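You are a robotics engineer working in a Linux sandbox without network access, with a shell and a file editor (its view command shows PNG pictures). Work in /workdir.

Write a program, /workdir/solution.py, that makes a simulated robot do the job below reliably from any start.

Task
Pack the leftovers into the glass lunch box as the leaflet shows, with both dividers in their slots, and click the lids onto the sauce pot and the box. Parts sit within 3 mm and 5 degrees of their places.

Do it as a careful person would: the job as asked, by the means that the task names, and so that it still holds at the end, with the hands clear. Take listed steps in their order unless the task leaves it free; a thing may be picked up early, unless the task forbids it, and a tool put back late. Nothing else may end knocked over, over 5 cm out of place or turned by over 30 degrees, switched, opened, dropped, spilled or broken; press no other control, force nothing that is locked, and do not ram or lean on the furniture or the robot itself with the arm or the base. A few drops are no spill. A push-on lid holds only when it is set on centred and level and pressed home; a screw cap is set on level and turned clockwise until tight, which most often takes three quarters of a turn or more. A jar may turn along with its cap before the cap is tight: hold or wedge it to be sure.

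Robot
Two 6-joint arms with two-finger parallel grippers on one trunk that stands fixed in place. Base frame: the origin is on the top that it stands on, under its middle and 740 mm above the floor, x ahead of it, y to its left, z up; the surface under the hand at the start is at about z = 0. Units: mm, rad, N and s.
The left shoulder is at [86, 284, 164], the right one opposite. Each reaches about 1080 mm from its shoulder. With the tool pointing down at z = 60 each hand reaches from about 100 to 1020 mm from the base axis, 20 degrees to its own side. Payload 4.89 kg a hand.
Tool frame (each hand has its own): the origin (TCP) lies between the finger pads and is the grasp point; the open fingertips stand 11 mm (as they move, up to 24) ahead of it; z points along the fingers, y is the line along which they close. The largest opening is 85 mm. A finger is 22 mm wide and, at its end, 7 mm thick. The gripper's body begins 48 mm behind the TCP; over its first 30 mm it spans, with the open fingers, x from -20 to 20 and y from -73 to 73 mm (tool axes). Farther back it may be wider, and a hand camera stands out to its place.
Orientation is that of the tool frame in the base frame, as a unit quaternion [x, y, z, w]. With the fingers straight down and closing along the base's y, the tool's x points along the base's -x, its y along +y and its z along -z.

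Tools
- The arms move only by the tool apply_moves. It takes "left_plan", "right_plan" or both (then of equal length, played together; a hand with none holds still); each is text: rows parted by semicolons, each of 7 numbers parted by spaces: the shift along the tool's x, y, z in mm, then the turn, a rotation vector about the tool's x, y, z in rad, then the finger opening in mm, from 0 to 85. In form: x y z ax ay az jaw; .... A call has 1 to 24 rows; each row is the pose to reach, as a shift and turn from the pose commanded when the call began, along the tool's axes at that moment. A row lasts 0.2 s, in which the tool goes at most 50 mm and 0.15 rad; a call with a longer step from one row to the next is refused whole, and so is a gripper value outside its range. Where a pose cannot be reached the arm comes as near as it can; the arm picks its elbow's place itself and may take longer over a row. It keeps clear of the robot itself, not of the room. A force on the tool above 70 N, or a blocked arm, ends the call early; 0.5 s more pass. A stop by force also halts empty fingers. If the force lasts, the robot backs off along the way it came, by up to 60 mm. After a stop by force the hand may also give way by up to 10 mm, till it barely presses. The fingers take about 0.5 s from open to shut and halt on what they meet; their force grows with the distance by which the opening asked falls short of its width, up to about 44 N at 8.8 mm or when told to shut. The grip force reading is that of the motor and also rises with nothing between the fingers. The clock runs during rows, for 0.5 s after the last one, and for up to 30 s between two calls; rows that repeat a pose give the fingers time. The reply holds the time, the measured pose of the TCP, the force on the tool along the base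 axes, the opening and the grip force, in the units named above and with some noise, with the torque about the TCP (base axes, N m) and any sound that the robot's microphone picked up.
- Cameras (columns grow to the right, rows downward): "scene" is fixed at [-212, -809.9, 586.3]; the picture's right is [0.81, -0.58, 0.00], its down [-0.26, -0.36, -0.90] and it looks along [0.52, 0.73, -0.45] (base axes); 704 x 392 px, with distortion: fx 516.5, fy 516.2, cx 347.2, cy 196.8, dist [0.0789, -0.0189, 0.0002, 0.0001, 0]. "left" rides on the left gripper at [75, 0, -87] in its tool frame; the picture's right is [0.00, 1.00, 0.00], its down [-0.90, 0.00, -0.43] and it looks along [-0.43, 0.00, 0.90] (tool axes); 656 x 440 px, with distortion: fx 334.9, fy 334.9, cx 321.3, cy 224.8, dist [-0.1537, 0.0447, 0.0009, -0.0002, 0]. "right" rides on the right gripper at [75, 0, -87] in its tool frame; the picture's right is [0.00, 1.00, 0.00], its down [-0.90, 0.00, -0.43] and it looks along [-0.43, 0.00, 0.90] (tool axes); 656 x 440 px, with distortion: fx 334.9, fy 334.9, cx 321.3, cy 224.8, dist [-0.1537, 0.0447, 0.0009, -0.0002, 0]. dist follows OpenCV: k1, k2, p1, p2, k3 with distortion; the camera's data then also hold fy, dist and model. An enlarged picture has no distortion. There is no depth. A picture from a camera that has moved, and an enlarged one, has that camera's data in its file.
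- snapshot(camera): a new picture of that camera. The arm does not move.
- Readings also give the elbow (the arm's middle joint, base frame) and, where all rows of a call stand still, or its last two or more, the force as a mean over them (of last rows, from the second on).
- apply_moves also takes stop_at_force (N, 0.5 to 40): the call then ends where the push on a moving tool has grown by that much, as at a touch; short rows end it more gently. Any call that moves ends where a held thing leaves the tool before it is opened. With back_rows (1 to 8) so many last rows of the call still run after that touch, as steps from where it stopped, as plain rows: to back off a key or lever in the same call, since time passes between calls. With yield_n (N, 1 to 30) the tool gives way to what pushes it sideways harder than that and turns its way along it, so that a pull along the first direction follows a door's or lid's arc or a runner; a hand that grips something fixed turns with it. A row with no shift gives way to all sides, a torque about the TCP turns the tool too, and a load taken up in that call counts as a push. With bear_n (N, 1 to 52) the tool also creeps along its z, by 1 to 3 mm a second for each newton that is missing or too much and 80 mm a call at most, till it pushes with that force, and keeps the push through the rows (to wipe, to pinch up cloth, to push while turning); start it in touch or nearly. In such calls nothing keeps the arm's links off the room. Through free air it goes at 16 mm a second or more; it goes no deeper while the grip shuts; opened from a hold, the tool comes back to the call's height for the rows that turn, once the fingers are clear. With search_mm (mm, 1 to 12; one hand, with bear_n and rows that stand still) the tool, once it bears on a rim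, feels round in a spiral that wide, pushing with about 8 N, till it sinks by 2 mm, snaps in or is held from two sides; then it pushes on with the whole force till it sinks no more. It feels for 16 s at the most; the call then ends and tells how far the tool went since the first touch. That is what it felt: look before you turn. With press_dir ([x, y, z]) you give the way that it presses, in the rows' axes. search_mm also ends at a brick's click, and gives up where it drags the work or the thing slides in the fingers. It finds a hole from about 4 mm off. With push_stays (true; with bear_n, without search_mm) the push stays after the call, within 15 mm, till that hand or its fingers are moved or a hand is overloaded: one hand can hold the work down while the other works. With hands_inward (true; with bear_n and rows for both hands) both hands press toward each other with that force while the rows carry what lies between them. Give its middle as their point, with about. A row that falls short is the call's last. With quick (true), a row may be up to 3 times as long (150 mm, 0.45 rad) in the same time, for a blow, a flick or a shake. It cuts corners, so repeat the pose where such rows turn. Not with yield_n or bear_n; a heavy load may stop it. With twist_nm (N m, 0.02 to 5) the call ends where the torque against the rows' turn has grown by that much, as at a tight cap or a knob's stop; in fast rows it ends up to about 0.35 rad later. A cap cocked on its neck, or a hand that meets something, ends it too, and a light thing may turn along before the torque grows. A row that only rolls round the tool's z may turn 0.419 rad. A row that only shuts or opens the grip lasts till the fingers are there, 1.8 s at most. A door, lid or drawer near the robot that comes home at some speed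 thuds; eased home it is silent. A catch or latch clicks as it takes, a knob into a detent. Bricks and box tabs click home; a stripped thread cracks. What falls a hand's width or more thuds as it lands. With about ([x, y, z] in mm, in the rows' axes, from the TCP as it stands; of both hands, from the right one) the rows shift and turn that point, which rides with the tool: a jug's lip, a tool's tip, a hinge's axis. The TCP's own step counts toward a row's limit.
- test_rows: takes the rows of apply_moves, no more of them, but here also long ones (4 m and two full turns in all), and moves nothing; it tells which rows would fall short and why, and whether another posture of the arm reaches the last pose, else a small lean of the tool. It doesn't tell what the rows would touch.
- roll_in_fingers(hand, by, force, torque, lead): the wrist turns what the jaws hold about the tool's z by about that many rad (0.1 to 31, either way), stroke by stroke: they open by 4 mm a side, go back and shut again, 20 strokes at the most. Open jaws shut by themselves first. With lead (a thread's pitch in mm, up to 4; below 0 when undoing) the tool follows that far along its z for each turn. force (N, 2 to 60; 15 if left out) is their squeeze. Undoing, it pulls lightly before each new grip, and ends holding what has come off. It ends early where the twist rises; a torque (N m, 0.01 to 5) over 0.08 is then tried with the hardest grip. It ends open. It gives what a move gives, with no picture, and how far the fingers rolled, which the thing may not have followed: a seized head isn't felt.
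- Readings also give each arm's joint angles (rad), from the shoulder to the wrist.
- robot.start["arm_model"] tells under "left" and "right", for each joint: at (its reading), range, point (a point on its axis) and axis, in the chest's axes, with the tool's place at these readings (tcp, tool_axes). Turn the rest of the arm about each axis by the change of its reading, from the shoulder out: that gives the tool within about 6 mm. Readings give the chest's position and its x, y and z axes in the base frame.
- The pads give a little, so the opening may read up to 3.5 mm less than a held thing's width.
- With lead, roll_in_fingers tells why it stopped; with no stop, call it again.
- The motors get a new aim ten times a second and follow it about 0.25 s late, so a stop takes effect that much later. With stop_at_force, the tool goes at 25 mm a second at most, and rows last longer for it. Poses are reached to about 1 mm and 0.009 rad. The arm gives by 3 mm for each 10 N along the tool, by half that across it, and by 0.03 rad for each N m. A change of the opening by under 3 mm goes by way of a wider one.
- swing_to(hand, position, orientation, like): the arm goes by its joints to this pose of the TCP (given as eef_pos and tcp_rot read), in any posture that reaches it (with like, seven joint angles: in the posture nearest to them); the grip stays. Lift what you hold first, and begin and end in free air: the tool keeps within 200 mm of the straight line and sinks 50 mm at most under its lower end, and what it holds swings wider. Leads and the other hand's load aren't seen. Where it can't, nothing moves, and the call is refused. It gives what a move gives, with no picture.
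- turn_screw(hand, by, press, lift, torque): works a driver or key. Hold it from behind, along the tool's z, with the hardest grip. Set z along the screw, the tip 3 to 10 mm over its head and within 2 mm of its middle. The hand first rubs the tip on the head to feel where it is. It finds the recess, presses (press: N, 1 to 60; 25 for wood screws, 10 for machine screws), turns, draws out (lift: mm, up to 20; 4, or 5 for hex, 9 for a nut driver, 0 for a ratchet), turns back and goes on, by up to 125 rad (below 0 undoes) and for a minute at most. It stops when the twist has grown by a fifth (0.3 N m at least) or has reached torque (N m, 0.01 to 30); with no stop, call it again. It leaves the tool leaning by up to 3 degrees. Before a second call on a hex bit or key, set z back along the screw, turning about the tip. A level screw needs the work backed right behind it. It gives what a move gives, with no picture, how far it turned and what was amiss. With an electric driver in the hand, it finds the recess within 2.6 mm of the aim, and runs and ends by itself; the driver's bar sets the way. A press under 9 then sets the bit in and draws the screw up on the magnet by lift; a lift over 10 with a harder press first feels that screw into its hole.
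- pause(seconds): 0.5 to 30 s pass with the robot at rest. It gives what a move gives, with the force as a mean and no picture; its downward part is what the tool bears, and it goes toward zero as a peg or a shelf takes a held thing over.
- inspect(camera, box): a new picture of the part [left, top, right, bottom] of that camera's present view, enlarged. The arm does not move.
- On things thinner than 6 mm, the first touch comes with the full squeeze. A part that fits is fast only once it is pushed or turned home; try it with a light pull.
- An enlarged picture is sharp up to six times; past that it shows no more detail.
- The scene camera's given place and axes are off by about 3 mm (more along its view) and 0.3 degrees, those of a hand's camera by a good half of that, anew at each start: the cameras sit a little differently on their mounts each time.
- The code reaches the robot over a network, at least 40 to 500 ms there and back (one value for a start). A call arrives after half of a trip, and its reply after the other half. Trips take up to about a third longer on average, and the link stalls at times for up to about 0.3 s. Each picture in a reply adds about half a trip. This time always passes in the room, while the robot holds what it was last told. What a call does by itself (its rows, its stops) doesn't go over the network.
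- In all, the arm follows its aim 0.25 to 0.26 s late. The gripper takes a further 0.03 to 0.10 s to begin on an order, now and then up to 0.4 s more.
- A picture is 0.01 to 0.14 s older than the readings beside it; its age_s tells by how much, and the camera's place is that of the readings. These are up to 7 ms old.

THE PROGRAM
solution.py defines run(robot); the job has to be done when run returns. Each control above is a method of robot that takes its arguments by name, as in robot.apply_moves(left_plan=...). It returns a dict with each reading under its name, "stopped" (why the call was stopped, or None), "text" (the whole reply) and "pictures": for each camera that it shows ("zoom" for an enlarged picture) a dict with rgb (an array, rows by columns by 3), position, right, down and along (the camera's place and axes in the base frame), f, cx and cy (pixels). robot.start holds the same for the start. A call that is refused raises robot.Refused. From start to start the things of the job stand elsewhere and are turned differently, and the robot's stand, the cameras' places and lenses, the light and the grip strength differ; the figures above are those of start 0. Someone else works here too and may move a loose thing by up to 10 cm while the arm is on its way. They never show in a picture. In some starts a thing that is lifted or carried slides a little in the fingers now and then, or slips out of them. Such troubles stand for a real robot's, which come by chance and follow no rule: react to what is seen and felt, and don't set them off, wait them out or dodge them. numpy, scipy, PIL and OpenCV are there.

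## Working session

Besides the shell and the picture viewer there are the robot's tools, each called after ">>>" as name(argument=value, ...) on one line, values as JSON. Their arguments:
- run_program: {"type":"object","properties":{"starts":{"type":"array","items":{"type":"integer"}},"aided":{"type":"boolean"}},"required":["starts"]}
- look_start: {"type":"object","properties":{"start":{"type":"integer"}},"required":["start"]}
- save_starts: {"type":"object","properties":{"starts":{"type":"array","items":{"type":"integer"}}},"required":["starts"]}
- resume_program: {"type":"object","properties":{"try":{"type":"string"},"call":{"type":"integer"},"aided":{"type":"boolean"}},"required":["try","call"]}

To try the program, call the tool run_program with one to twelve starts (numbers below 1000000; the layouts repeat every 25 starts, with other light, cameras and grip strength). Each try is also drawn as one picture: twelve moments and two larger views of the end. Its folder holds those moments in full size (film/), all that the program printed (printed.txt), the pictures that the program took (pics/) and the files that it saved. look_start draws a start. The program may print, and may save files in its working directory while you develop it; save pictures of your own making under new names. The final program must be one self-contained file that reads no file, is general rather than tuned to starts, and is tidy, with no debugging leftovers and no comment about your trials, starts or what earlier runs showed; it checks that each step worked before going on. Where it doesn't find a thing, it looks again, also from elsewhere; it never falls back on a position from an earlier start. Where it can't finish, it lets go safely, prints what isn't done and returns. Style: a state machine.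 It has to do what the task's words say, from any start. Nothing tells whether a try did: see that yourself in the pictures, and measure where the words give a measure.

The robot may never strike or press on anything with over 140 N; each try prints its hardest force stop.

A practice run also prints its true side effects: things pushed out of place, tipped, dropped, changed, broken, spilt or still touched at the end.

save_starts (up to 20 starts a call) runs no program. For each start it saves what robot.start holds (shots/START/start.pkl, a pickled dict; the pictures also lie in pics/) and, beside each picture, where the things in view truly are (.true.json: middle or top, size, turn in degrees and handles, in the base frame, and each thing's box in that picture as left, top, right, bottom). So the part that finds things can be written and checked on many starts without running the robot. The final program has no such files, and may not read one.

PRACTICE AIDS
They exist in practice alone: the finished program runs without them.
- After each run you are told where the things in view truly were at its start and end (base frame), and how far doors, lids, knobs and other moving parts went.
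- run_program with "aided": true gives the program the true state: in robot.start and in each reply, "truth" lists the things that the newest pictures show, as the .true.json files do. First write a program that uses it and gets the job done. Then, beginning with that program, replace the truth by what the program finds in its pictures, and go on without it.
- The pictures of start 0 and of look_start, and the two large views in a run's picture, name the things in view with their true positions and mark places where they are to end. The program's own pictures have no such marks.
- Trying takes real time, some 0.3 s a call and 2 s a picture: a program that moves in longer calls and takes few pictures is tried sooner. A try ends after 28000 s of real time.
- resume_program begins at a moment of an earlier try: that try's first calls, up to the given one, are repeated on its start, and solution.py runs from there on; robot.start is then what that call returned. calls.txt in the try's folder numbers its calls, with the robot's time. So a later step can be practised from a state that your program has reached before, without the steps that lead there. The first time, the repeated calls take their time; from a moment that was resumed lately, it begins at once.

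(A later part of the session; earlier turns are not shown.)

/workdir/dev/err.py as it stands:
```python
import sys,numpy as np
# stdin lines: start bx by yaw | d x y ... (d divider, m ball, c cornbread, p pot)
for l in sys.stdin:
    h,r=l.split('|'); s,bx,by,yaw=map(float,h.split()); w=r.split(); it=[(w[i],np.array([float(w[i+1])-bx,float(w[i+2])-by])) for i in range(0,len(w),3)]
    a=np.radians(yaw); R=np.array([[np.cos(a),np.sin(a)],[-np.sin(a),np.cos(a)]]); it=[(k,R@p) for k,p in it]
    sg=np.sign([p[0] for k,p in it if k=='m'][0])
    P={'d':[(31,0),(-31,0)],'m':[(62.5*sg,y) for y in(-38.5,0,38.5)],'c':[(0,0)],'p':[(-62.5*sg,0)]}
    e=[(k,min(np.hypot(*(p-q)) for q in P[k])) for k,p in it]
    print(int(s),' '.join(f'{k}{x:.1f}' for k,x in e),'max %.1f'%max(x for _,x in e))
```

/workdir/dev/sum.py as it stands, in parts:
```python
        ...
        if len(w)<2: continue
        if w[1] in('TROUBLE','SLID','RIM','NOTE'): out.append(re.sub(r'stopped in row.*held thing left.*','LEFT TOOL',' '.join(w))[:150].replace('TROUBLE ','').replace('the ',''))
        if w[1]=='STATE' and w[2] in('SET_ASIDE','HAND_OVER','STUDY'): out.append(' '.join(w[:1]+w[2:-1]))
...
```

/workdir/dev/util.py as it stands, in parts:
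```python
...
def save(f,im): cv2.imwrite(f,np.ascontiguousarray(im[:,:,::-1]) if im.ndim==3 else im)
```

>>> run_program(starts=[157,158,159,160,161,162,163,164,165,166,167,168])

```text
start 157: the program ran to its end; ended at 639 s after 431 calls; force stops 0; side effects: none; picture: runs/041_start157/film.png
truly, at the start (base frame, mm): glass lunch box middle [205.0, 15.0, 30.0], turned -177.0 degrees; divider middle [218.0, 188.0, 31.0], turned -88.0 degrees; divider middle [220.0, 140.0, 31.0], turned -88.0 degrees; meatball middle [386.0, 22.0, 16.0], turned -44.0 degrees; meatball middle [471.0, 241.0, 16.0], turned -100.0 degrees; meatball middle [363.0, 403.0, 21.0], turned -144.0 degrees; cornbread middle [173.0, 313.0, 17.0], turned -166.0 degrees; sauce pot middle [220.0, -133.0, 18.0], turned 29.0 degrees; sauce pot lid middle [367.0, -206.0, 6.0], turned -64.0 degrees; lunch box lid middle [345.0, -400.0, 21.0], turned 159.0 degrees; leaflet middle [627.0, -2.0, 133.0], turned -92.0 degrees; supper plate middle [418.0, 376.0, 10.0], turned -87.0 degrees; drying block middle [219.0, 164.0, 12.0], turned -88.0 degrees
truly, at the end (base frame, mm): glass lunch box middle [206.0, 16.0, 30.0], turned -176.0 degrees; divider middle [175.0, 13.0, 31.0], turned 4.0 degrees; divider middle [238.0, 18.0, 31.0], turned -176.0 degrees; meatball middle [266.0, 60.0, 22.0], turned 5.0 degrees; meatball middle [271.0, -19.0, 22.0], turned 153.0 degrees; meatball middle [268.0, 21.0, 22.0], turned 129.0 degrees; cornbread middle [206.0, 17.0, 23.0], turned -176.0 degrees; sauce pot middle [145.0, 13.0, 24.0], turned 105.0 degrees; sauce pot lid middle [145.0, 13.0, 41.0], turned 47.0 degrees; lunch box lid middle [206.0, 16.0, 70.0], turned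 -176.0 degrees; supper plate middle [418.0, 376.0, 10.0], turned -87.0 degrees; drying block middle [219.0, 166.0, 12.0], turned -88.0 degrees

start 158: the program ran to its end; ended at 555 s after 346 calls; force stops 0; side effects: none; picture: runs/041_start158/film.png
truly, at the start (base frame, mm): glass lunch box middle [267.0, -10.0, 30.0], turned 179.0 degrees; divider middle [291.0, 253.0, 31.0], turned -74.0 degrees; divider middle [304.0, 207.0, 31.0], turned -74.0 degrees; meatball middle [355.0, 102.0, 16.0], turned -164.0 degrees; meatball middle [293.0, 445.0, 16.0], turned 97.0 degrees; meatball middle [195.0, 233.0, 16.0], turned -14.0 degrees; cornbread middle [510.0, 427.0, 22.0], turned -126.0 degrees; sauce pot middle [456.0, -249.0, 18.0], turned 5.0 degrees; sauce pot lid middle [442.0, 170.0, 6.0], turned -134.0 degrees; lunch box lid middle [245.0, -330.0, 21.0], turned -32.0 degrees; supper plate middle [496.0, 400.0, 10.0], turned -73.0 degrees; leaflet middle [623.0, 33.0, 133.0], turned -92.0 degrees; drying block middle [298.0, 230.0, 12.0], turned -74.0 degrees
truly, at the end (base frame, mm): glass lunch box middle [269.0, -10.0, 30.0], turned 178.0 degrees; divider middle [239.0, -9.0, 31.0], turned 178.0 degrees; divider middle [301.0, -12.0, 31.0], turned -2.0 degrees; meatball middle [332.0, -12.0, 22.0], turned -124.0 degrees; meatball middle [330.0, -50.0, 22.0], turned -103.0 degrees; cornbread middle [270.0, -11.0, 23.0], turned 178.0 degrees; sauce pot middle [206.0, -9.0, 24.0], turned 112.0 degrees; sauce pot lid middle [206.0, -9.0, 41.0], turned 128.0 degrees; lunch box lid middle [269.0, -10.0, 70.0], turned -2.0 degrees; supper plate middle [496.0, 400.0, 10.0], turned -73.0 degrees; drying block middle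 [298.0, 230.0, 12.0], turned -74.0 degrees

start 159: the program ran to its end; ended at 588 s after 362 calls; force stops 0; side effects: none; picture: runs/041_start159/film.png
truly, at the start (base frame, mm): glass lunch box middle [402.0, -85.0, 30.0], turned -12.0 degrees; divider middle [415.0, 168.0, 31.0], turned -109.0 degrees; divider middle [400.0, 122.0, 31.0], turned -109.0 degrees; meatball middle [374.0, 493.0, 16.0], turned -63.0 degrees; meatball middle [463.0, 247.0, 16.0], turned 12.0 degrees; meatball middle [561.0, 426.0, 16.0], turned -34.0 degrees; cornbread middle [103.0, 226.0, 17.0], turned -102.0 degrees; sauce pot middle [212.0, 29.0, 18.0], turned -164.0 degrees; sauce pot lid middle [485.0, -399.0, 6.0], turned -26.0 degrees; lunch box lid middle [281.0, -335.0, 21.0], turned -101.0 degrees; leaflet middle [633.0, -32.0, 133.0], turned -91.0 degrees; supper plate middle [360.0, 342.0, 10.0], turned -90.0 degrees; drying block middle [407.0, 145.0, 12.0], turned -109.0 degrees
truly, at the end (base frame, mm): glass lunch box middle [400.0, -85.0, 30.0], turned -12.0 degrees; divider middle [431.0, -91.0, 31.0], turned 168.0 degrees; divider middle [370.0, -78.0, 31.0], turned 167.0 degrees; meatball middle [332.0, -109.0, 22.0], turned 47.0 degrees; meatball middle [340.0, -71.0, 22.0], turned -35.0 degrees; meatball middle [348.0, -34.0, 22.0], turned 24.0 degrees; cornbread middle [400.0, -85.0, 23.0], turned 168.0 degrees; sauce pot middle [462.0, -97.0, 24.0], turned 151.0 degrees; sauce pot lid middle [462.0, -97.0, 41.0], turned -1.0 degrees; lunch box lid middle [400.0, -85.0, 70.0], turned -12.0 degrees; supper plate middle [360.0, 342.0, 10.0], turned -90.0 degrees; drying block middle [408.0, 146.0, 12.0], turned -109.0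 degrees

start 160: the program ran to its end; ended at 628 s after 348 calls; force stops 0; side effects: none; picture: runs/041_start160/film.png
truly, at the start (base frame, mm): glass lunch box middle [205.0, -11.0, 30.0], turned -55.0 degrees; divider middle [228.0, 198.0, 31.0], turned -76.0 degrees; divider middle [240.0, 151.0, 31.0], turned -76.0 degrees; meatball middle [275.0, 293.0, 16.0], turned 0.0 degrees; meatball middle [469.0, 316.0, 16.0], turned -78.0 degrees; meatball middle [427.0, 150.0, 16.0], turned -16.0 degrees; cornbread middle [393.0, -21.0, 17.0], turned 26.0 degrees; sauce pot middle [133.0, -168.0, 18.0], turned 4.0 degrees; sauce pot lid middle [441.0, -151.0, 6.0], turned -179.0 degrees; lunch box lid middle [390.0, -298.0, 21.0], turned -163.0 degrees; leaflet middle [632.0, -9.0, 133.0], turned -89.0 degrees; supper plate middle [360.0, 392.0, 10.0], turned -90.0 degrees; drying block middle [234.0, 174.0, 12.0], turned -76.0 degrees
truly, at the end (base frame, mm): glass lunch box middle [204.0, -11.0, 30.0], turned -55.0 degrees; divider middle [222.0, -37.0, 31.0], turned -55.0 degrees; divider middle [187.0, 15.0, 31.0], turned -55.0 degrees; meatball middle [137.0, 19.0, 22.0], turned -125.0 degrees; meatball middle [169.0, 40.0, 22.0], turned -171.0 degrees; meatball middle [200.0, 61.0, 22.0], turned 16.0 degrees; cornbread middle [204.0, -10.0, 23.0], turned -55.0 degrees; sauce pot middle [239.0, -63.0, 24.0], turned 12.0 degrees; sauce pot lid middle [239.0, -63.0, 41.0], turned -109.0 degrees; lunch box lid middle [204.0, -11.0, 70.0], turned -55.0 degrees; supper plate middle [360.0, 392.0, 10.0], turned -90.0 degrees; drying block middle [233.0, 176.0, 12.0], turned -76.0 degrees

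start 161: the program ran to its end; ended at 861 s after 521 calls; force stops 0; side effects: none; picture: runs/041_start161/film.png
truly, at the start (base frame, mm): glass lunch box middle [377.0, -1.0, 30.0], turned 91.0 degrees; divider middle [219.0, 291.0, 31.0], turned -76.0 degrees; divider middle [231.0, 244.0, 31.0], turned -76.0 degrees; meatball middle [251.0, 604.0, 16.0], turned 71.0 degrees; meatball middle [292.0, 135.0, 16.0], turned -115.0 degrees; meatball middle [394.0, 545.0, 16.0], turned 24.0 degrees; cornbread middle [543.0, 340.0, 17.0], turned -133.0 degrees; sauce pot middle [143.0, 22.0, 18.0], turned 5.0 degrees; sauce pot lid middle [240.0, -37.0, 6.0], turned 81.0 degrees; lunch box lid middle [324.0, -300.0, 21.0], turned 160.0 degrees; leaflet middle [567.0, 61.0, 133.0], turned -88.0 degrees; supper plate middle [310.0, 442.0, 10.0], turned -90.0 degrees
truly, at the end (base frame, mm): glass lunch box middle [377.0, 0.0, 30.0], turned 91.0 degrees; divider middle [379.0, -31.0, 31.0], turned -89.0 degrees; divider middle [377.0, 31.0, 31.0], turned -89.0 degrees; meatball middle [338.0, 62.0, 22.0], turned -43.0 degrees; meatball middle [376.0, 62.0, 22.0], turned -75.0 degrees; meatball middle [415.0, 62.0, 22.0], turned -91.0 degrees; cornbread middle [378.0, 0.0, 23.0], turned -89.0 degrees; sauce pot middle [379.0, -62.0, 24.0], turned -44.0 degrees; sauce pot lid middle [379.0, -62.0, 41.0], turned 70.0 degrees; lunch box lid middle [377.0, 0.0, 70.0], turned -89.0 degrees; supper plate middle [310.0, 442.0, 10.0], turned -90.0 degrees; drying block middle [225.0, 269.0, 12.0], turned -76.0 degrees; leaflet middle [567.0, 61.0, 133.0], turned -88.0 degrees

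start 162: the program ran to its end; ended at 600 s after 321 calls; force stops 0; side effects: none; picture: runs/041_start162/film.png
truly, at the start (base frame, mm): glass lunch box middle [198.0, -113.0, 30.0], turned -63.0 degrees; divider middle [386.0, 141.0, 31.0], turned -89.0 degrees; divider middle [387.0, 93.0, 31.0], turned -89.0 degrees; meatball middle [497.0, 222.0, 16.0], turned 167.0 degrees; meatball middle [556.0, 304.0, 16.0], turned 142.0 degrees; meatball middle [317.0, 262.0, 16.0], turned 179.0 degrees; cornbread middle [220.0, 223.0, 17.0], turned 71.0 degrees; sauce pot middle [439.0, -243.0, 18.0], turned -31.0 degrees; sauce pot lid middle [230.0, 108.0, 6.0], turned 84.0 degrees; lunch box lid middle [423.0, -402.0, 21.0], turned 9.0 degrees; leaflet middle [632.0, 5.0, 133.0], turned -90.0 degrees; supper plate middle [360.0, 392.0, 10.0], turned -90.0 degrees; drying block middle [386.0, 117.0, 12.0], turned -89.0 degrees
truly, at the end (base frame, mm): glass lunch box middle [199.0, -113.0, 30.0], turned -63.0 degrees; divider middle [212.0, -141.0, 31.0], turned -63.0 degrees; divider middle [185.0, -86.0, 31.0], turned -63.0 degrees; meatball middle [192.0, -185.0, 22.0], turned 151.0 degrees; meatball middle [262.0, -151.0, 22.0], turned 31.0 degrees; meatball middle [227.0, -169.0, 22.0], turned 150.0 degrees; cornbread middle [199.0, -113.0, 23.0], turned 117.0 degrees; sauce pot middle [171.0, -57.0, 24.0], turned -1.0 degrees; sauce pot lid middle [171.0, -57.0, 41.0], turned 122.0 degrees; lunch box lid middle [199.0, -113.0, 70.0], turned 117.0 degrees; drying block middle [386.0, 118.0, 12.0], turned -89.0 degrees; supper plate middle [360.0, 392.0, 10.0], turned -90.0 degrees; leaflet middle [632.0, 5.0, 133.0],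 turned -90.0 degrees; small plate middle [335.0, -745.0, 12.0], turned -90.0 degrees

start 163: the program ran to its end; ended at 669 s after 362 calls; force stops 0; side effects: none; picture: runs/041_start163/film.png
truly, at the start (base frame, mm): glass lunch box middle [290.0, 3.0, 30.0], turned -162.0 degrees; divider middle [356.0, 185.0, 31.0], turned -76.0 degrees; divider middle [368.0, 138.0, 31.0], turned -76.0 degrees; meatball middle [467.0, 112.0, 16.0], turned 104.0 degrees; cornbread middle [554.0, 308.0, 17.0], turned -1.0 degrees; sauce pot middle [478.0, -103.0, 18.0], turned -87.0 degrees; sauce pot lid middle [421.0, -191.0, 6.0], turned 87.0 degrees; lunch box lid middle [444.0, -337.0, 21.0], turned 176.0 degrees; leaflet middle [624.0, -15.0, 133.0], turned -90.0 degrees; supper plate middle [360.0, 342.0, 10.0], turned -90.0 degrees; drying block middle [362.0, 161.0, 12.0], turned -76.0 degrees
truly, at the end (base frame, mm): glass lunch box middle [291.0, 2.0, 30.0], turned -161.0 degrees; divider middle [262.0, -9.0, 31.0], turned 19.0 degrees; divider middle [319.0, 13.0, 31.0], turned -161.0 degrees; meatball middle [337.0, 60.0, 22.0], turned -93.0 degrees; meatball middle [362.0, -13.0, 22.0], turned 136.0 degrees; meatball middle [349.0, 24.0, 22.0], turned 78.0 degrees; cornbread middle [290.0, 2.0, 23.0], turned 19.0 degrees; sauce pot middle [231.0, -19.0, 24.0], turned -55.0 degrees; sauce pot lid middle [231.0, -19.0, 41.0], turned -153.0 degrees; lunch box lid middle [291.0, 2.0, 70.0], turned -160.0 degrees; supper plate middle [360.0, 342.0, 10.0], turned -90.0 degrees; drying block middle [362.0, 161.0, 12.0], turned -75.0 degrees

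start 164: the program ran to its end; ended at 597 s after 372 calls; force stops 0; side effects: none; picture: runs/041_start164/film.png
truly, at the start (base frame, mm): glass lunch box middle [351.0, 88.0, 30.0], turned -88.0 degrees; divider middle [290.0, 287.0, 31.0], turned -92.0 degrees; divider middle [289.0, 239.0, 31.0], turned -92.0 degrees; meatball middle [440.0, 298.0, 16.0], turned -48.0 degrees; meatball middle [450.0, 550.0, 16.0], turned 157.0 degrees; meatball middle [518.0, 397.0, 16.0], turned 36.0 degrees; cornbread middle [462.0, 214.0, 17.0], turned 15.0 degrees; sauce pot middle [188.0, 126.0, 18.0], turned 177.0 degrees; sauce pot lid middle [474.0, 69.0, 6.0], turned 104.0 degrees; lunch box lid middle [170.0, -152.0, 21.0], turned 60.0 degrees; leaflet middle [626.0, 83.0, 133.0], turned -92.0 degrees; supper plate middle [360.0, 442.0, 10.0], turned -90.0 degrees; drying block middle [289.0, 263.0, 12.0], turned -92.0 degrees
truly, at the end (base frame, mm): glass lunch box middle [349.0, 88.0, 30.0], turned -89.0 degrees; divider middle [348.0, 57.0, 31.0], turned -90.0 degrees; divider middle [349.0, 119.0, 31.0], turned -89.0 degrees; meatball middle [349.0, 151.0, 22.0], turned 31.0 degrees; meatball middle [310.0, 150.0, 22.0], turned -166.0 degrees; meatball middle [387.0, 150.0, 22.0], turned -47.0 degrees; cornbread middle [349.0, 88.0, 23.0], turned -89.0 degrees; sauce pot middle [350.0, 25.0, 24.0], turned 147.0 degrees; sauce pot lid middle [350.0, 25.0, 41.0], turned 56.0 degrees; lunch box lid middle [349.0, 88.0, 70.0], turned 91.0 degrees; supper plate middle [360.0, 442.0, 10.0], turned -90.0 degrees; drying block middle [290.0, 264.0, 12.0], turned -91.0 degrees

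start 165: the program ran to its end; ended at 633 s after 343 calls; force stops 0; side effects: none; picture: runs/041_start165/film.png
truly, at the start (base frame, mm): glass lunch box middle [388.0, -20.0, 30.0], turned -6.0 degrees; divider middle [319.0, 145.0, 31.0], turned -97.0 degrees; divider middle [314.0, 97.0, 31.0], turned -97.0 degrees; meatball middle [148.0, 286.0, 16.0], turned 80.0 degrees; meatball middle [451.0, 165.0, 16.0], turned -107.0 degrees; meatball middle [285.0, 215.0, 16.0], turned -109.0 degrees; cornbread middle [125.0, 66.0, 17.0], turned 8.0 degrees; sauce pot middle [296.0, -186.0, 18.0], turned -171.0 degrees; sauce pot lid middle [376.0, -197.0, 6.0], turned -29.0 degrees; lunch box lid middle [312.0, -399.0, 21.0], turned -22.0 degrees; leaflet middle [612.0, -42.0, 133.0], turned -89.0 degrees; supper plate middle [360.0, 342.0, 10.0], turned -90.0 degrees; drying block middle [316.0, 121.0, 12.0], turned -97.0 degrees
truly, at the end (base frame, mm): glass lunch box middle [387.0, -21.0, 30.0], turned -7.0 degrees; divider middle [418.0, -24.0, 31.0], turned 173.0 degrees; divider middle [356.0, -17.0, 31.0], turned 173.0 degrees; meatball middle [321.0, -52.0, 22.0], turned 66.0 degrees; meatball middle [330.0, 25.0, 22.0], turned 138.0 degrees; meatball middle [326.0, -13.0, 22.0], turned -176.0 degrees; cornbread middle [387.0, -21.0, 23.0], turned -7.0 degrees; sauce pot middle [449.0, -27.0, 24.0], turned -85.0 degrees; sauce pot lid middle [449.0, -27.0, 41.0], turned 57.0 degrees; lunch box lid middle [387.0, -21.0, 70.0], turned -7.0 degrees; supper plate middle [360.0, 342.0, 10.0], turned -90.0 degrees; drying block middle [317.0, 122.0, 12.0], turned -97.0 degrees

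start 166: the program ran to its end; ended at 633 s after 368 calls; force stops 0; side effects: none; picture: runs/041_start166/film.png
truly, at the start (base frame, mm): glass lunch box middle [281.0, -9.0, 30.0], turned -152.0 degrees; divider middle [222.0, 191.0, 31.0], turned -80.0 degrees; divider middle [231.0, 144.0, 31.0], turned -80.0 degrees; meatball middle [520.0, 269.0, 16.0], turned -135.0 degrees; meatball middle [418.0, 365.0, 21.0], turned 56.0 degrees; meatball middle [223.0, 456.0, 16.0], turned 117.0 degrees; cornbread middle [358.0, 138.0, 17.0], turned -81.0 degrees; sauce pot middle [238.0, -156.0, 18.0], turned -27.0 degrees; sauce pot lid middle [429.0, -171.0, 6.0], turned 148.0 degrees; lunch box lid middle [335.0, -406.0, 21.0], turned 133.0 degrees; leaflet middle [628.0, 4.0, 133.0], turned -90.0 degrees; supper plate middle [360.0, 342.0, 10.0], turned -90.0 degrees; drying block middle [226.0, 168.0, 12.0], turned -80.0 degrees
truly, at the end (base frame, mm): glass lunch box middle [282.0, -6.0, 30.0], turned -152.0 degrees; divider middle [255.0, -21.0, 31.0], turned -152.0 degrees; divider middle [310.0, 9.0, 31.0], turned -152.0 degrees; meatball middle [355.0, -8.0, 22.0], turned 129.0 degrees; meatball middle [337.0, 24.0, 22.0], turned 14.0 degrees; meatball middle [318.0, 59.0, 22.0], turned -37.0 degrees; cornbread middle [282.0, -5.0, 23.0], turned -151.0 degrees; sauce pot middle [226.0, -34.0, 24.0], turned -98.0 degrees; sauce pot lid middle [226.0, -34.0, 41.0], turned 172.0 degrees; lunch box lid middle [282.0, -6.0, 70.0], turned -151.0 degrees; supper plate middle [360.0, 342.0, 10.0], turned -90.0 degrees; drying block middle [226.0, 169.0, 12.0], turned -81.0 degrees

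start 167: the program ran to its end; ended at 552 s after 353 calls; force stops 0; side effects: none; picture: runs/041_start167/film.png
truly, at the start (base frame, mm): glass lunch box middle [230.0, -19.0, 30.0], turned 84.0 degrees; divider middle [405.0, 103.0, 31.0], turned -66.0 degrees; divider middle [425.0, 60.0, 31.0], turned -66.0 degrees; meatball middle [583.0, 331.0, 16.0], turned -92.0 degrees; meatball middle [92.0, 175.0, 16.0], turned -27.0 degrees; cornbread middle [494.0, 290.0, 17.0], turned 178.0 degrees; sauce pot middle [224.0, -224.0, 18.0], turned -12.0 degrees; sauce pot lid middle [408.0, -78.0, 6.0], turned -137.0 degrees; lunch box lid middle [431.0, -373.0, 21.0], turned -176.0 degrees; leaflet middle [628.0, -2.0, 133.0], turned -90.0 degrees; drying block middle [415.0, 81.0, 12.0], turned -66.0 degrees; supper plate middle [360.0, 342.0, 10.0], turned -90.0 degrees
truly, at the end (base frame, mm): glass lunch box middle [228.0, -18.0, 30.0], turned 84.0 degrees; divider middle [226.0, -48.0, 31.0], turned -96.0 degrees; divider middle [232.0, 14.0, 31.0], turned -96.0 degrees; meatball middle [234.0, 44.0, 22.0], turned -132.0 degrees; meatball middle [196.0, 48.0, 22.0], turned -40.0 degrees; meatball middle [272.0, 41.0, 22.0], turned -126.0 degrees; cornbread middle [228.0, -18.0, 23.0], turned 84.0 degrees; sauce pot middle [223.0, -79.0, 24.0], turned -14.0 degrees; sauce pot lid middle [223.0, -79.0, 41.0], turned -96.0 degrees; lunch box lid middle [228.0, -18.0, 70.0], turned -96.0 degrees; supper plate middle [360.0, 342.0, 10.0], turned -90.0 degrees; drying block middle [416.0, 80.0, 12.0], turned -66.0 degrees

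start 168: the program ran to its end; ended at 561 s after 347 calls; force stops 0; side effects: none; picture: runs/041_start168/film.png
truly, at the start (base frame, mm): glass lunch box middle [271.0, 8.0, 30.0], turned 179.0 degrees; divider middle [306.0, 182.0, 31.0], turned -70.0 degrees; divider middle [322.0, 137.0, 31.0], turned -70.0 degrees; meatball middle [101.0, 307.0, 16.0], turned 124.0 degrees; meatball middle [364.0, 509.0, 16.0], turned -117.0 degrees; cornbread middle [461.0, 114.0, 17.0], turned 102.0 degrees; sauce pot middle [299.0, -177.0, 18.0], turned 15.0 degrees; sauce pot lid middle [400.0, -128.0, 6.0], turned -59.0 degrees; lunch box lid middle [276.0, -432.0, 21.0], turned 30.0 degrees; leaflet middle [625.0, 1.0, 133.0], turned -90.0 degrees; supper plate middle [360.0, 342.0, 10.0], turned -90.0 degrees; drying block middle [314.0, 160.0, 12.0], turned -70.0 degrees
truly, at the end (base frame, mm): glass lunch box middle [273.0, 9.0, 30.0], turned 179.0 degrees; divider middle [242.0, 9.0, 31.0], turned 179.0 degrees; divider middle [304.0, 8.0, 31.0], turned -1.0 degrees; meatball middle [336.0, 46.0, 22.0], turned -29.0 degrees; meatball middle [334.0, -31.0, 22.0], turned 178.0 degrees; meatball middle [334.0, 7.0, 22.0], turned 3.0 degrees; cornbread middle [273.0, 9.0, 23.0], turned -1.0 degrees; sauce pot middle [210.0, 10.0, 24.0], turned 103.0 degrees; lunch box lid middle [273.0, 9.0, 70.0], turned 179.0 degrees; supper plate middle [360.0, 342.0, 10.0], turned -90.0 degrees; drying block middle [314.0, 158.0, 12.0], turned -70.0 degrees
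```

```bash
cd /workdir && python3 dev/err.py <<'E'
157 206 16 -176| d 175 13 d 238 18 m 266 60 m 271 -19 m 268 21 c 206 17 p 145 13
158 269 -10 178| d 239 -9 d 301 -12 m 332 -12 m 330 -50 c 270 -11 p 206 -9
159 400 -85 -12| d 431 -91 d 370 -78 m 332 -109 m 340 -71 m 348 -34 c 400 -85 p 462 -97
160 204 -11 -55| d 222 -37 d 187 15 m 137 19 m 169 40 m 200 61 c 204 -10 p 239 -63
161 377 0 91| d 379 -31 d 377 31 m 338 62 m 376 62 m 415 62 c 378 0 p 379 -62
162 199 -113 -63| d 212 -141 d 185 -86 m 192 -185 m 262 -151 m 227 -169 c 199 -113 p 171 -57
163 291 2 -161| d 262 -9 d 319 13 m 337 60 m 362 -13 m 349 24 c 290 2 p 231 -19
164 349 88 -89| d 348 57 d 349 119 m 349 151 m 310 150 m 387 150 c 349 88 p 350 25
165 387 -21 -7| d 418 -24 d 356 -17 m 321 -52 m 330 25 m 326 -13 c 387 -21 p 449 -27
166 282 -6 -152| d 255 -21 d 310 9 m 355 -8 m 337 24 m 318 59 c 282 -5 p 226 -34
167 228 -18 84| d 226 -48 d 232 14 m 234 44 m 196 48 m 272 41 c 228 -18 p 223 -79
168 273 9 179| d 242 9 d 304 8 m 336 46 m 334 -31 m 334 7 c 273 9 p 210 10
E
cat > dev/resurvey.py <<'E'
import sys,glob,re
# runs of move+snapshot pairs: 8 = a new survey, 13 = survey + study of a fallen part
for d in sorted(glob.glob(f'/workdir/runs/{sys.argv[1]}_start*')):
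    s=''.join({'apply_moves':'m','snapshot':'s','inspect':'i','test_rows':'t'}.get(l.split()[3] if len(l.split())>3 else '','?') for l in open(d+'/calls.txt') if l[:1].isdigit())
    print(d.split('/')[-1],[(m.start(),m[0].count('s')) for m in re.finditer(r'(?:m{1,3}s){7,}',s) if m.start()>5],open(d+'/printed.txt').read()[:100] if glob.glob(d+'/printed.txt') else '')
E
python3 dev/resurvey.py 041; echo check; python3 dev/resurvey.py 040 | head -12
python3 - <<'E'
import glob
from PIL import Image, ImageDraw
W=Image.new('RGB',(1312,880))
for i,(s,k) in enumerate(((158,0),(158,1),(168,0),(168,1))):
    fs=sorted(glob.glob(f'/workdir/runs/041_start{s}/pics/*.png'),key=lambda x:int(x.split('/')[-1].split('_')[0]))
    z=max(j for j,f in enumerate(fs) if 'zoom' in f); f=fs[z-5+k]; m=Image.open(f).convert('RGB'); ImageDraw.Draw(m).text((5,5),f[14:],fill=(255,0,0)); W.paste(m,((i%2)*656,(i//2)*440))
W.save('/workdir/pics/a.png')
E
```

```text
157 d0.8 d1.1 m1.3 m1.0 m0.7 c1.0 p1.9 max 1.9
158 d1.0 d1.4 m0.6 m0.7 c1.4 p1.3 max 1.4
159 d0.8 d0.6 m1.3 m1.5 m1.2 c0.0 p1.3 max 1.5
160 d0.6 d1.0 m1.0 m0.9 m1.3 c1.0 p1.2 max 1.3
161 d1.5 d0.5 m0.6 m0.5 m1.3 c1.0 p1.0 max 1.5
162 d1.1 d0.6 m1.6 m0.4 m0.5 c0.0 p0.5 max 1.6
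163 d1.0 d1.6 m1.4 m1.2 m2.0 c1.0 p1.1 max 2.0
164 d1.5 d0.5 m1.2 m0.6 m1.3 c0.0 p0.5 max 1.5
165 d0.8 d0.3 m0.8 m0.4 m1.1 c0.0 p1.6 max 1.6
166 d0.6 d0.8 m2.7 m0.7 m2.0 c1.0 p1.6 max 2.7
167 d1.5 d1.4 m0.6 m0.3 m1.2 c0.0 p1.9 max 1.9
168 d0.5 d0.5 m0.4 m0.9 m1.7 c0.0 p0.5 max 1.7
041_start157 [(258, 13)] 
041_start158 [] 
041_start159 [] 
041_start160 [] 
041_start161 [(75, 13), (114, 13), (155, 13), (194, 13)] 
041_start162 [] 
041_start163 [(143, 11)] 
041_start164 [(265, 8)] 
041_start165 [] 
041_start166 [] 
041_start167 [(147, 11)] 
041_start168 [] 
check
040_start153 [(75, 13), (120, 13), (164, 13), (401, 13), (432, 16)] setbacks 5

040_start154 [(141, 11), (337, 13)] setbacks 2

040_start155 [(139, 11)] setbacks 1

040_start156 [] setbacks 0

040_start40 [] setbacks 0

040_start41 [] setbacks 0
```

View /workdir/pics/a.png

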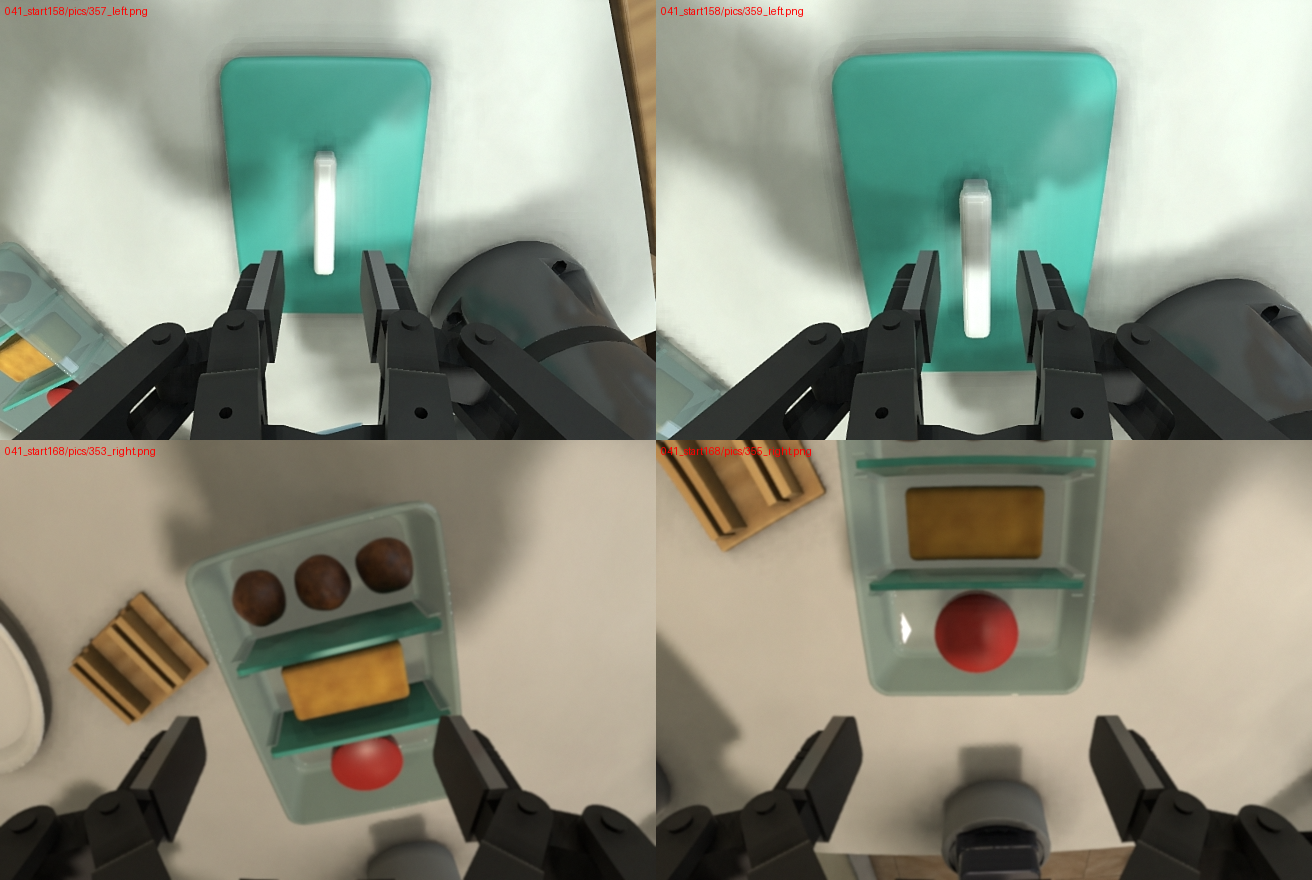

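```bash
cd /workdir && cat > dev/atcall.py <<'E'
import sys,glob
from PIL import Image, ImageDraw
# args: run:call ... -> picture taken at or just after that call
ims=[]
for a in sys.argv[1:]:
    r,n=a.split(':'); d='/workdir/runs/'+r; n=int(n)
    calls=[int(l.split()[0]) for l in open(d+'/calls.txt') if l[:1].isdigit() and ('snapshot' in l or 'inspect' in l)]
    fs=sorted((x for x in glob.glob(d+'/pics/*.png') if '/000_' not in x),key=lambda x:int(x.split('/')[-1].split('_')[0]))[-len(calls):]
    k=next(i for i,c in enumerate(calls) if c>=n); m=Image.open(fs[k]).convert('RGB').resize((394,264)); ImageDraw.Draw(m).text((5,5),f'{r} call {calls[k]}',fill=(255,0,0)); ims.append(m)
W=Image.new('RGB',(394*3,264*((len(ims)+2)//3)))
for i,m in enumerate(ims): W.paste(m,((i%3)*394,(i//3)*264))
W.save('/workdir/pics/a.png')
E
python3 dev/atcall.py 041_start158:308 041_start157:245 041_start157:280 041_start161:98 041_start161:108 041_start161:137 041_start161:178 041_start161:217 041_start161:227; sed -n 104,116p runs/041_start161/calls.txt | tr '\n' ';'
```

```text
104 191.3 s apply_moves;105 191.4 s snapshot;106 196.0 s test_rows;107 199.6 s apply_moves;108 199.7 s snapshot;109 201.8 s apply_moves;110 201.9 s snapshot;111 204.4 s apply_moves;112 206.4 s apply_moves;113 207.5 s apply_moves;114 208.9 s apply_moves;115 211.3 s apply_moves;116 213.9 s apply_moves;
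```

View /workdir/pics/a.png

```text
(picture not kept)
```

```bash
cd /workdir && awk '($1>=103 && $1<=121) || ($1>=155 && $1<=165) || ($1>=196 && $1<=206)' runs/040_start153/log.txt | grep -v "cand\|STATE" | sed 's/stopped in row/S/; s/([a-z]* hand).*//' | uniq | cut -c1-135
```

```text
104 mv l 207.2 10 [231.8, 151.6, 130.9] F [-0.4, -0.7, 0.3] g 85.3 0.0
105 fit study divider [204.7 197.6 15.2] tilt 124.6 q 0.98 ERR [-0.3 -0.4 0.2] y-0.1 truetilt 125
106 test every row is in reach
106 grasp left cost 414/94 open 59 tilt 59
107 mv l 214.5 11 [237.0, 201.1, 123.4] F [-0.4, 0.1, 1.2] g 59.0 0.1
108 mv l 217.4 11 [242.0, 244.9, 113.7] F [1.1, 1.9, 0.2] g 59.0 0.0
109 fit track divider [204.4 197.5 15.2] tilt 55.4 q 0.96 ERR [-0.6 -0.5 0.2] y-0.3 truetilt 125
110 mv l 219.7 6 [190.0, 207.6, 59.1] F [0.6, -0.1, -0.4] g 59.0 0.0
111 fit track divider [204.4 197.5 15.2] tilt 55.4 q 0.97 ERR [-0.6 -0.5 0.2] y-0.2 truetilt 125
112 mv l 221.2 2 [188.2, 206.4, 57.8] F [-1.0, -0.4, -0.7] g 59.0 0.0
113 mv l 222.3 2 [187.8, 207.4, 59.0] F [0.5, -0.4, 0.0] g 59.0 0.1
114 mv l 223.3 2 [187.7, 208.4, 58.2] F [0.3, -0.8, -0.2] g 59.0 0.0
115 mv l 224.4 2 [188.1, 206.8, 59.0] F [0.1, 0.7, -0.1] g 59.0 0.1
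116 mv l 226.7 8 [175.4, 215.1, 23.9] F [-0.4, 0.0, -0.4] g 59.0 0.1 stop_at_force=4
117 mv l 227.8 2 [174.2, 215.0, 23.6] F [0.0, -0.2, -0.2] g 59.0 0.1
118 mv l 229.4 11 [174.0, 215.6, 22.1] F [0.2, -0.2, 1.1] g 59.0 0.0 stop_at_force=2 S 5 
119 mv l 230.6 2 [173.9, 216.5, 25.0] F [0.5, 0.4, 0.2] g 59.0 0.0
120 mv l 232.0 3 [174.0, 216.5, 25.7] F [0.4, -0.1, 1.1] g 33.5 0.5
121 mv l 233.5 3 [174.0, 216.5, 25.8] F [0.5, 0.5, -0.3] g 41.4 0.2
121 TROUBLE the fingers missed the divider
155 mv l 304.0 6 [184.5, 208.2, 59.9] F [0.0, 0.5, -0.2] g 59.4 0.1
156 fit track divider [201.7 197.7 14.7] tilt 57.0 q 0.98 ERR [-0.3 -0.3 -0.3] y0.6 truetilt 124
157 mv l 305.6 2 [186.1, 207.3, 57.9] F [0.7, 0.0, 0.7] g 59.4 0.0
158 mv l 306.7 2 [185.7, 207.5, 57.9] F [0.1, -0.8, -0.1] g 59.4 0.0
159 mv l 307.8 2 [185.9, 207.1, 59.0] F [-0.9, 0.8, 0.3] g 59.4 0.2
160 mv l 308.9 2 [185.9, 207.4, 58.8] F [0.3, 0.0, 0.8] g 59.4 0.1
161 mv l 311.2 8 [171.4, 216.0, 24.4] F [-0.5, -0.3, -0.1] g 59.4 0.1 stop_at_force=4
162 mv l 312.9 10 [171.3, 216.0, 22.0] F [0.0, 0.5, 0.3] g 59.4 0.0 stop_at_force=2 S 5 
163 mv l 314.0 2 [171.5, 215.8, 26.0] F [0.1, -0.8, 0.1] g 59.4 0.1
164 mv l 315.4 3 [171.4, 215.8, 25.9] F [-1.0, -0.3, 0.1] g 33.2 0.1
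165 mv l 316.9 3 [171.4, 215.8, 25.9] F [0.2, 0.7, 0.1] g 41.3 0.1
165 TROUBLE the fingers missed the divider
196 mv l 379.1 11 [216.0, 179.2, 151.0] F [0.7, 0.8, -0.6] g 20.1 0.2
197 mv l 382.0 11 [212.0, 216.3, 161.9] F [0.7, 0.2, -0.5] g 20.1 0.0
198 fit track divider [193.2 186.8 24.6] tilt 10.5 q 0.98 ERR [ 0.2 -0.2 0.6] y-0.2 truetilt 169
199 mv l 384.3 6 [186.1, 177.5, 88.9] F [0.3, -0.3, 0.0] g 20.1 0.1
200 fit track divider [193. 186.6 24.6] tilt 10.5 q 0.98 ERR [ 0. -0.4 0.6] y-0.2 truetilt 169
201 mv l 385.8 2 [186.1, 176.5, 91.1] F [0.2, 0.1, -1.3] g 20.1 0.0
202 mv l 386.9 2 [186.1, 176.8, 89.7] F [0.4, -0.3, -0.2] g 20.1 0.1
203 mv l 389.1 8 [190.4, 181.8, 52.0] F [0.1, -0.6, -1.3] g 20.1 0.0 stop_at_force=4
204 mv l 390.6 3 [190.4, 181.9, 52.1] F [0.4, 1.4, 1.7] g 4.0 28.1
205 mv l 392.3 5 [190.1, 182.3, 77.4] F [-0.8, 1.4, 0.0] g 4.0 28.2
206 mv l 393.8 4 [192.0, 182.0, 124.4] F [0.1, 0.2, 0.3] g 4.0 28.0
```

```bash
cd /workdir; md5sum solution.py old/final_v3.py; wc -l solution.py; python3 dev/atcall.py 041_start158:310 041_start158:306; ls runs | tail -15
```

```text
827d5751f786eda3769b2abffdaecf14  solution.py
827d5751f786eda3769b2abffdaecf14  old/final_v3.py
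2000 solution.py
040_start47
040_start48
040_start69
041_start157
041_start158
041_start159
041_start160
041_start161
041_start162
041_start163
041_start164
041_start165
041_start166
041_start167
041_start168
```

View /workdir/pics/a.png

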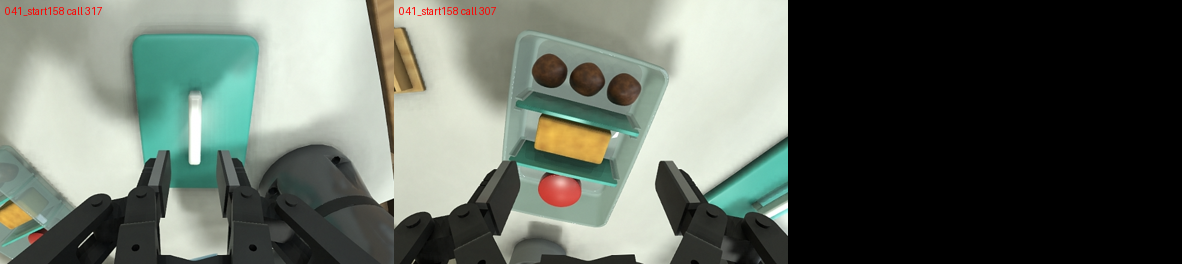

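```bash
cd /workdir; ls runs/041_start158; ls runs/041_start158/pics | tail -30; cat runs/041_start158/printed.txt; cat dev/atcall.py
```

```text
calls.txt
film
film.png
pics
printed.txt
solution.py
313_right.json
313_right.png
318_left.json
318_left.png
320_left.json
320_left.png
330_left.json
330_left.png
331_zoom.json
331_zoom.png
344_left.json
344_left.png
346_left.json
346_left.png
348_left.json
348_left.png
357_left.json
357_left.png
359_left.json
359_left.png
372_left.json
372_left.png
373_zoom.json
373_zoom.png
375_left.json
375_left.png
376_zoom.json
376_zoom.png
386_left.json
386_left.png
import sys,glob
from PIL import Image, ImageDraw
# args: run:call ... -> picture taken at or just after that call
ims=[]
for a in sys.argv[1:]:
    r,n=a.split(':'); d='/workdir/runs/'+r; n=int(n)
    calls=[int(l.split()[0]) for l in open(d+'/calls.txt') if l[:1].isdigit() and ('snapshot' in l or 'inspect' in l)]
    fs=sorted((x for x in glob.glob(d+'/pics/*.png') if '/000_' not in x),key=lambda x:int(x.split('/')[-1].split('_')[0]))[-len(calls):]
    k=next(i for i,c in enumerate(calls) if c>=n); m=Image.open(fs[k]).convert('RGB').resize((394,264)); ImageDraw.Draw(m).text((5,5),f'{r} call {calls[k]}',fill=(255,0,0)); ims.append(m)
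W=Image.new('RGB',(394*3,264*((len(ims)+2)//3)))
for i,m in enumerate(ims): W.paste(m,((i%3)*394,(i//3)*264))
W.save('/workdir/pics/a.png')
```

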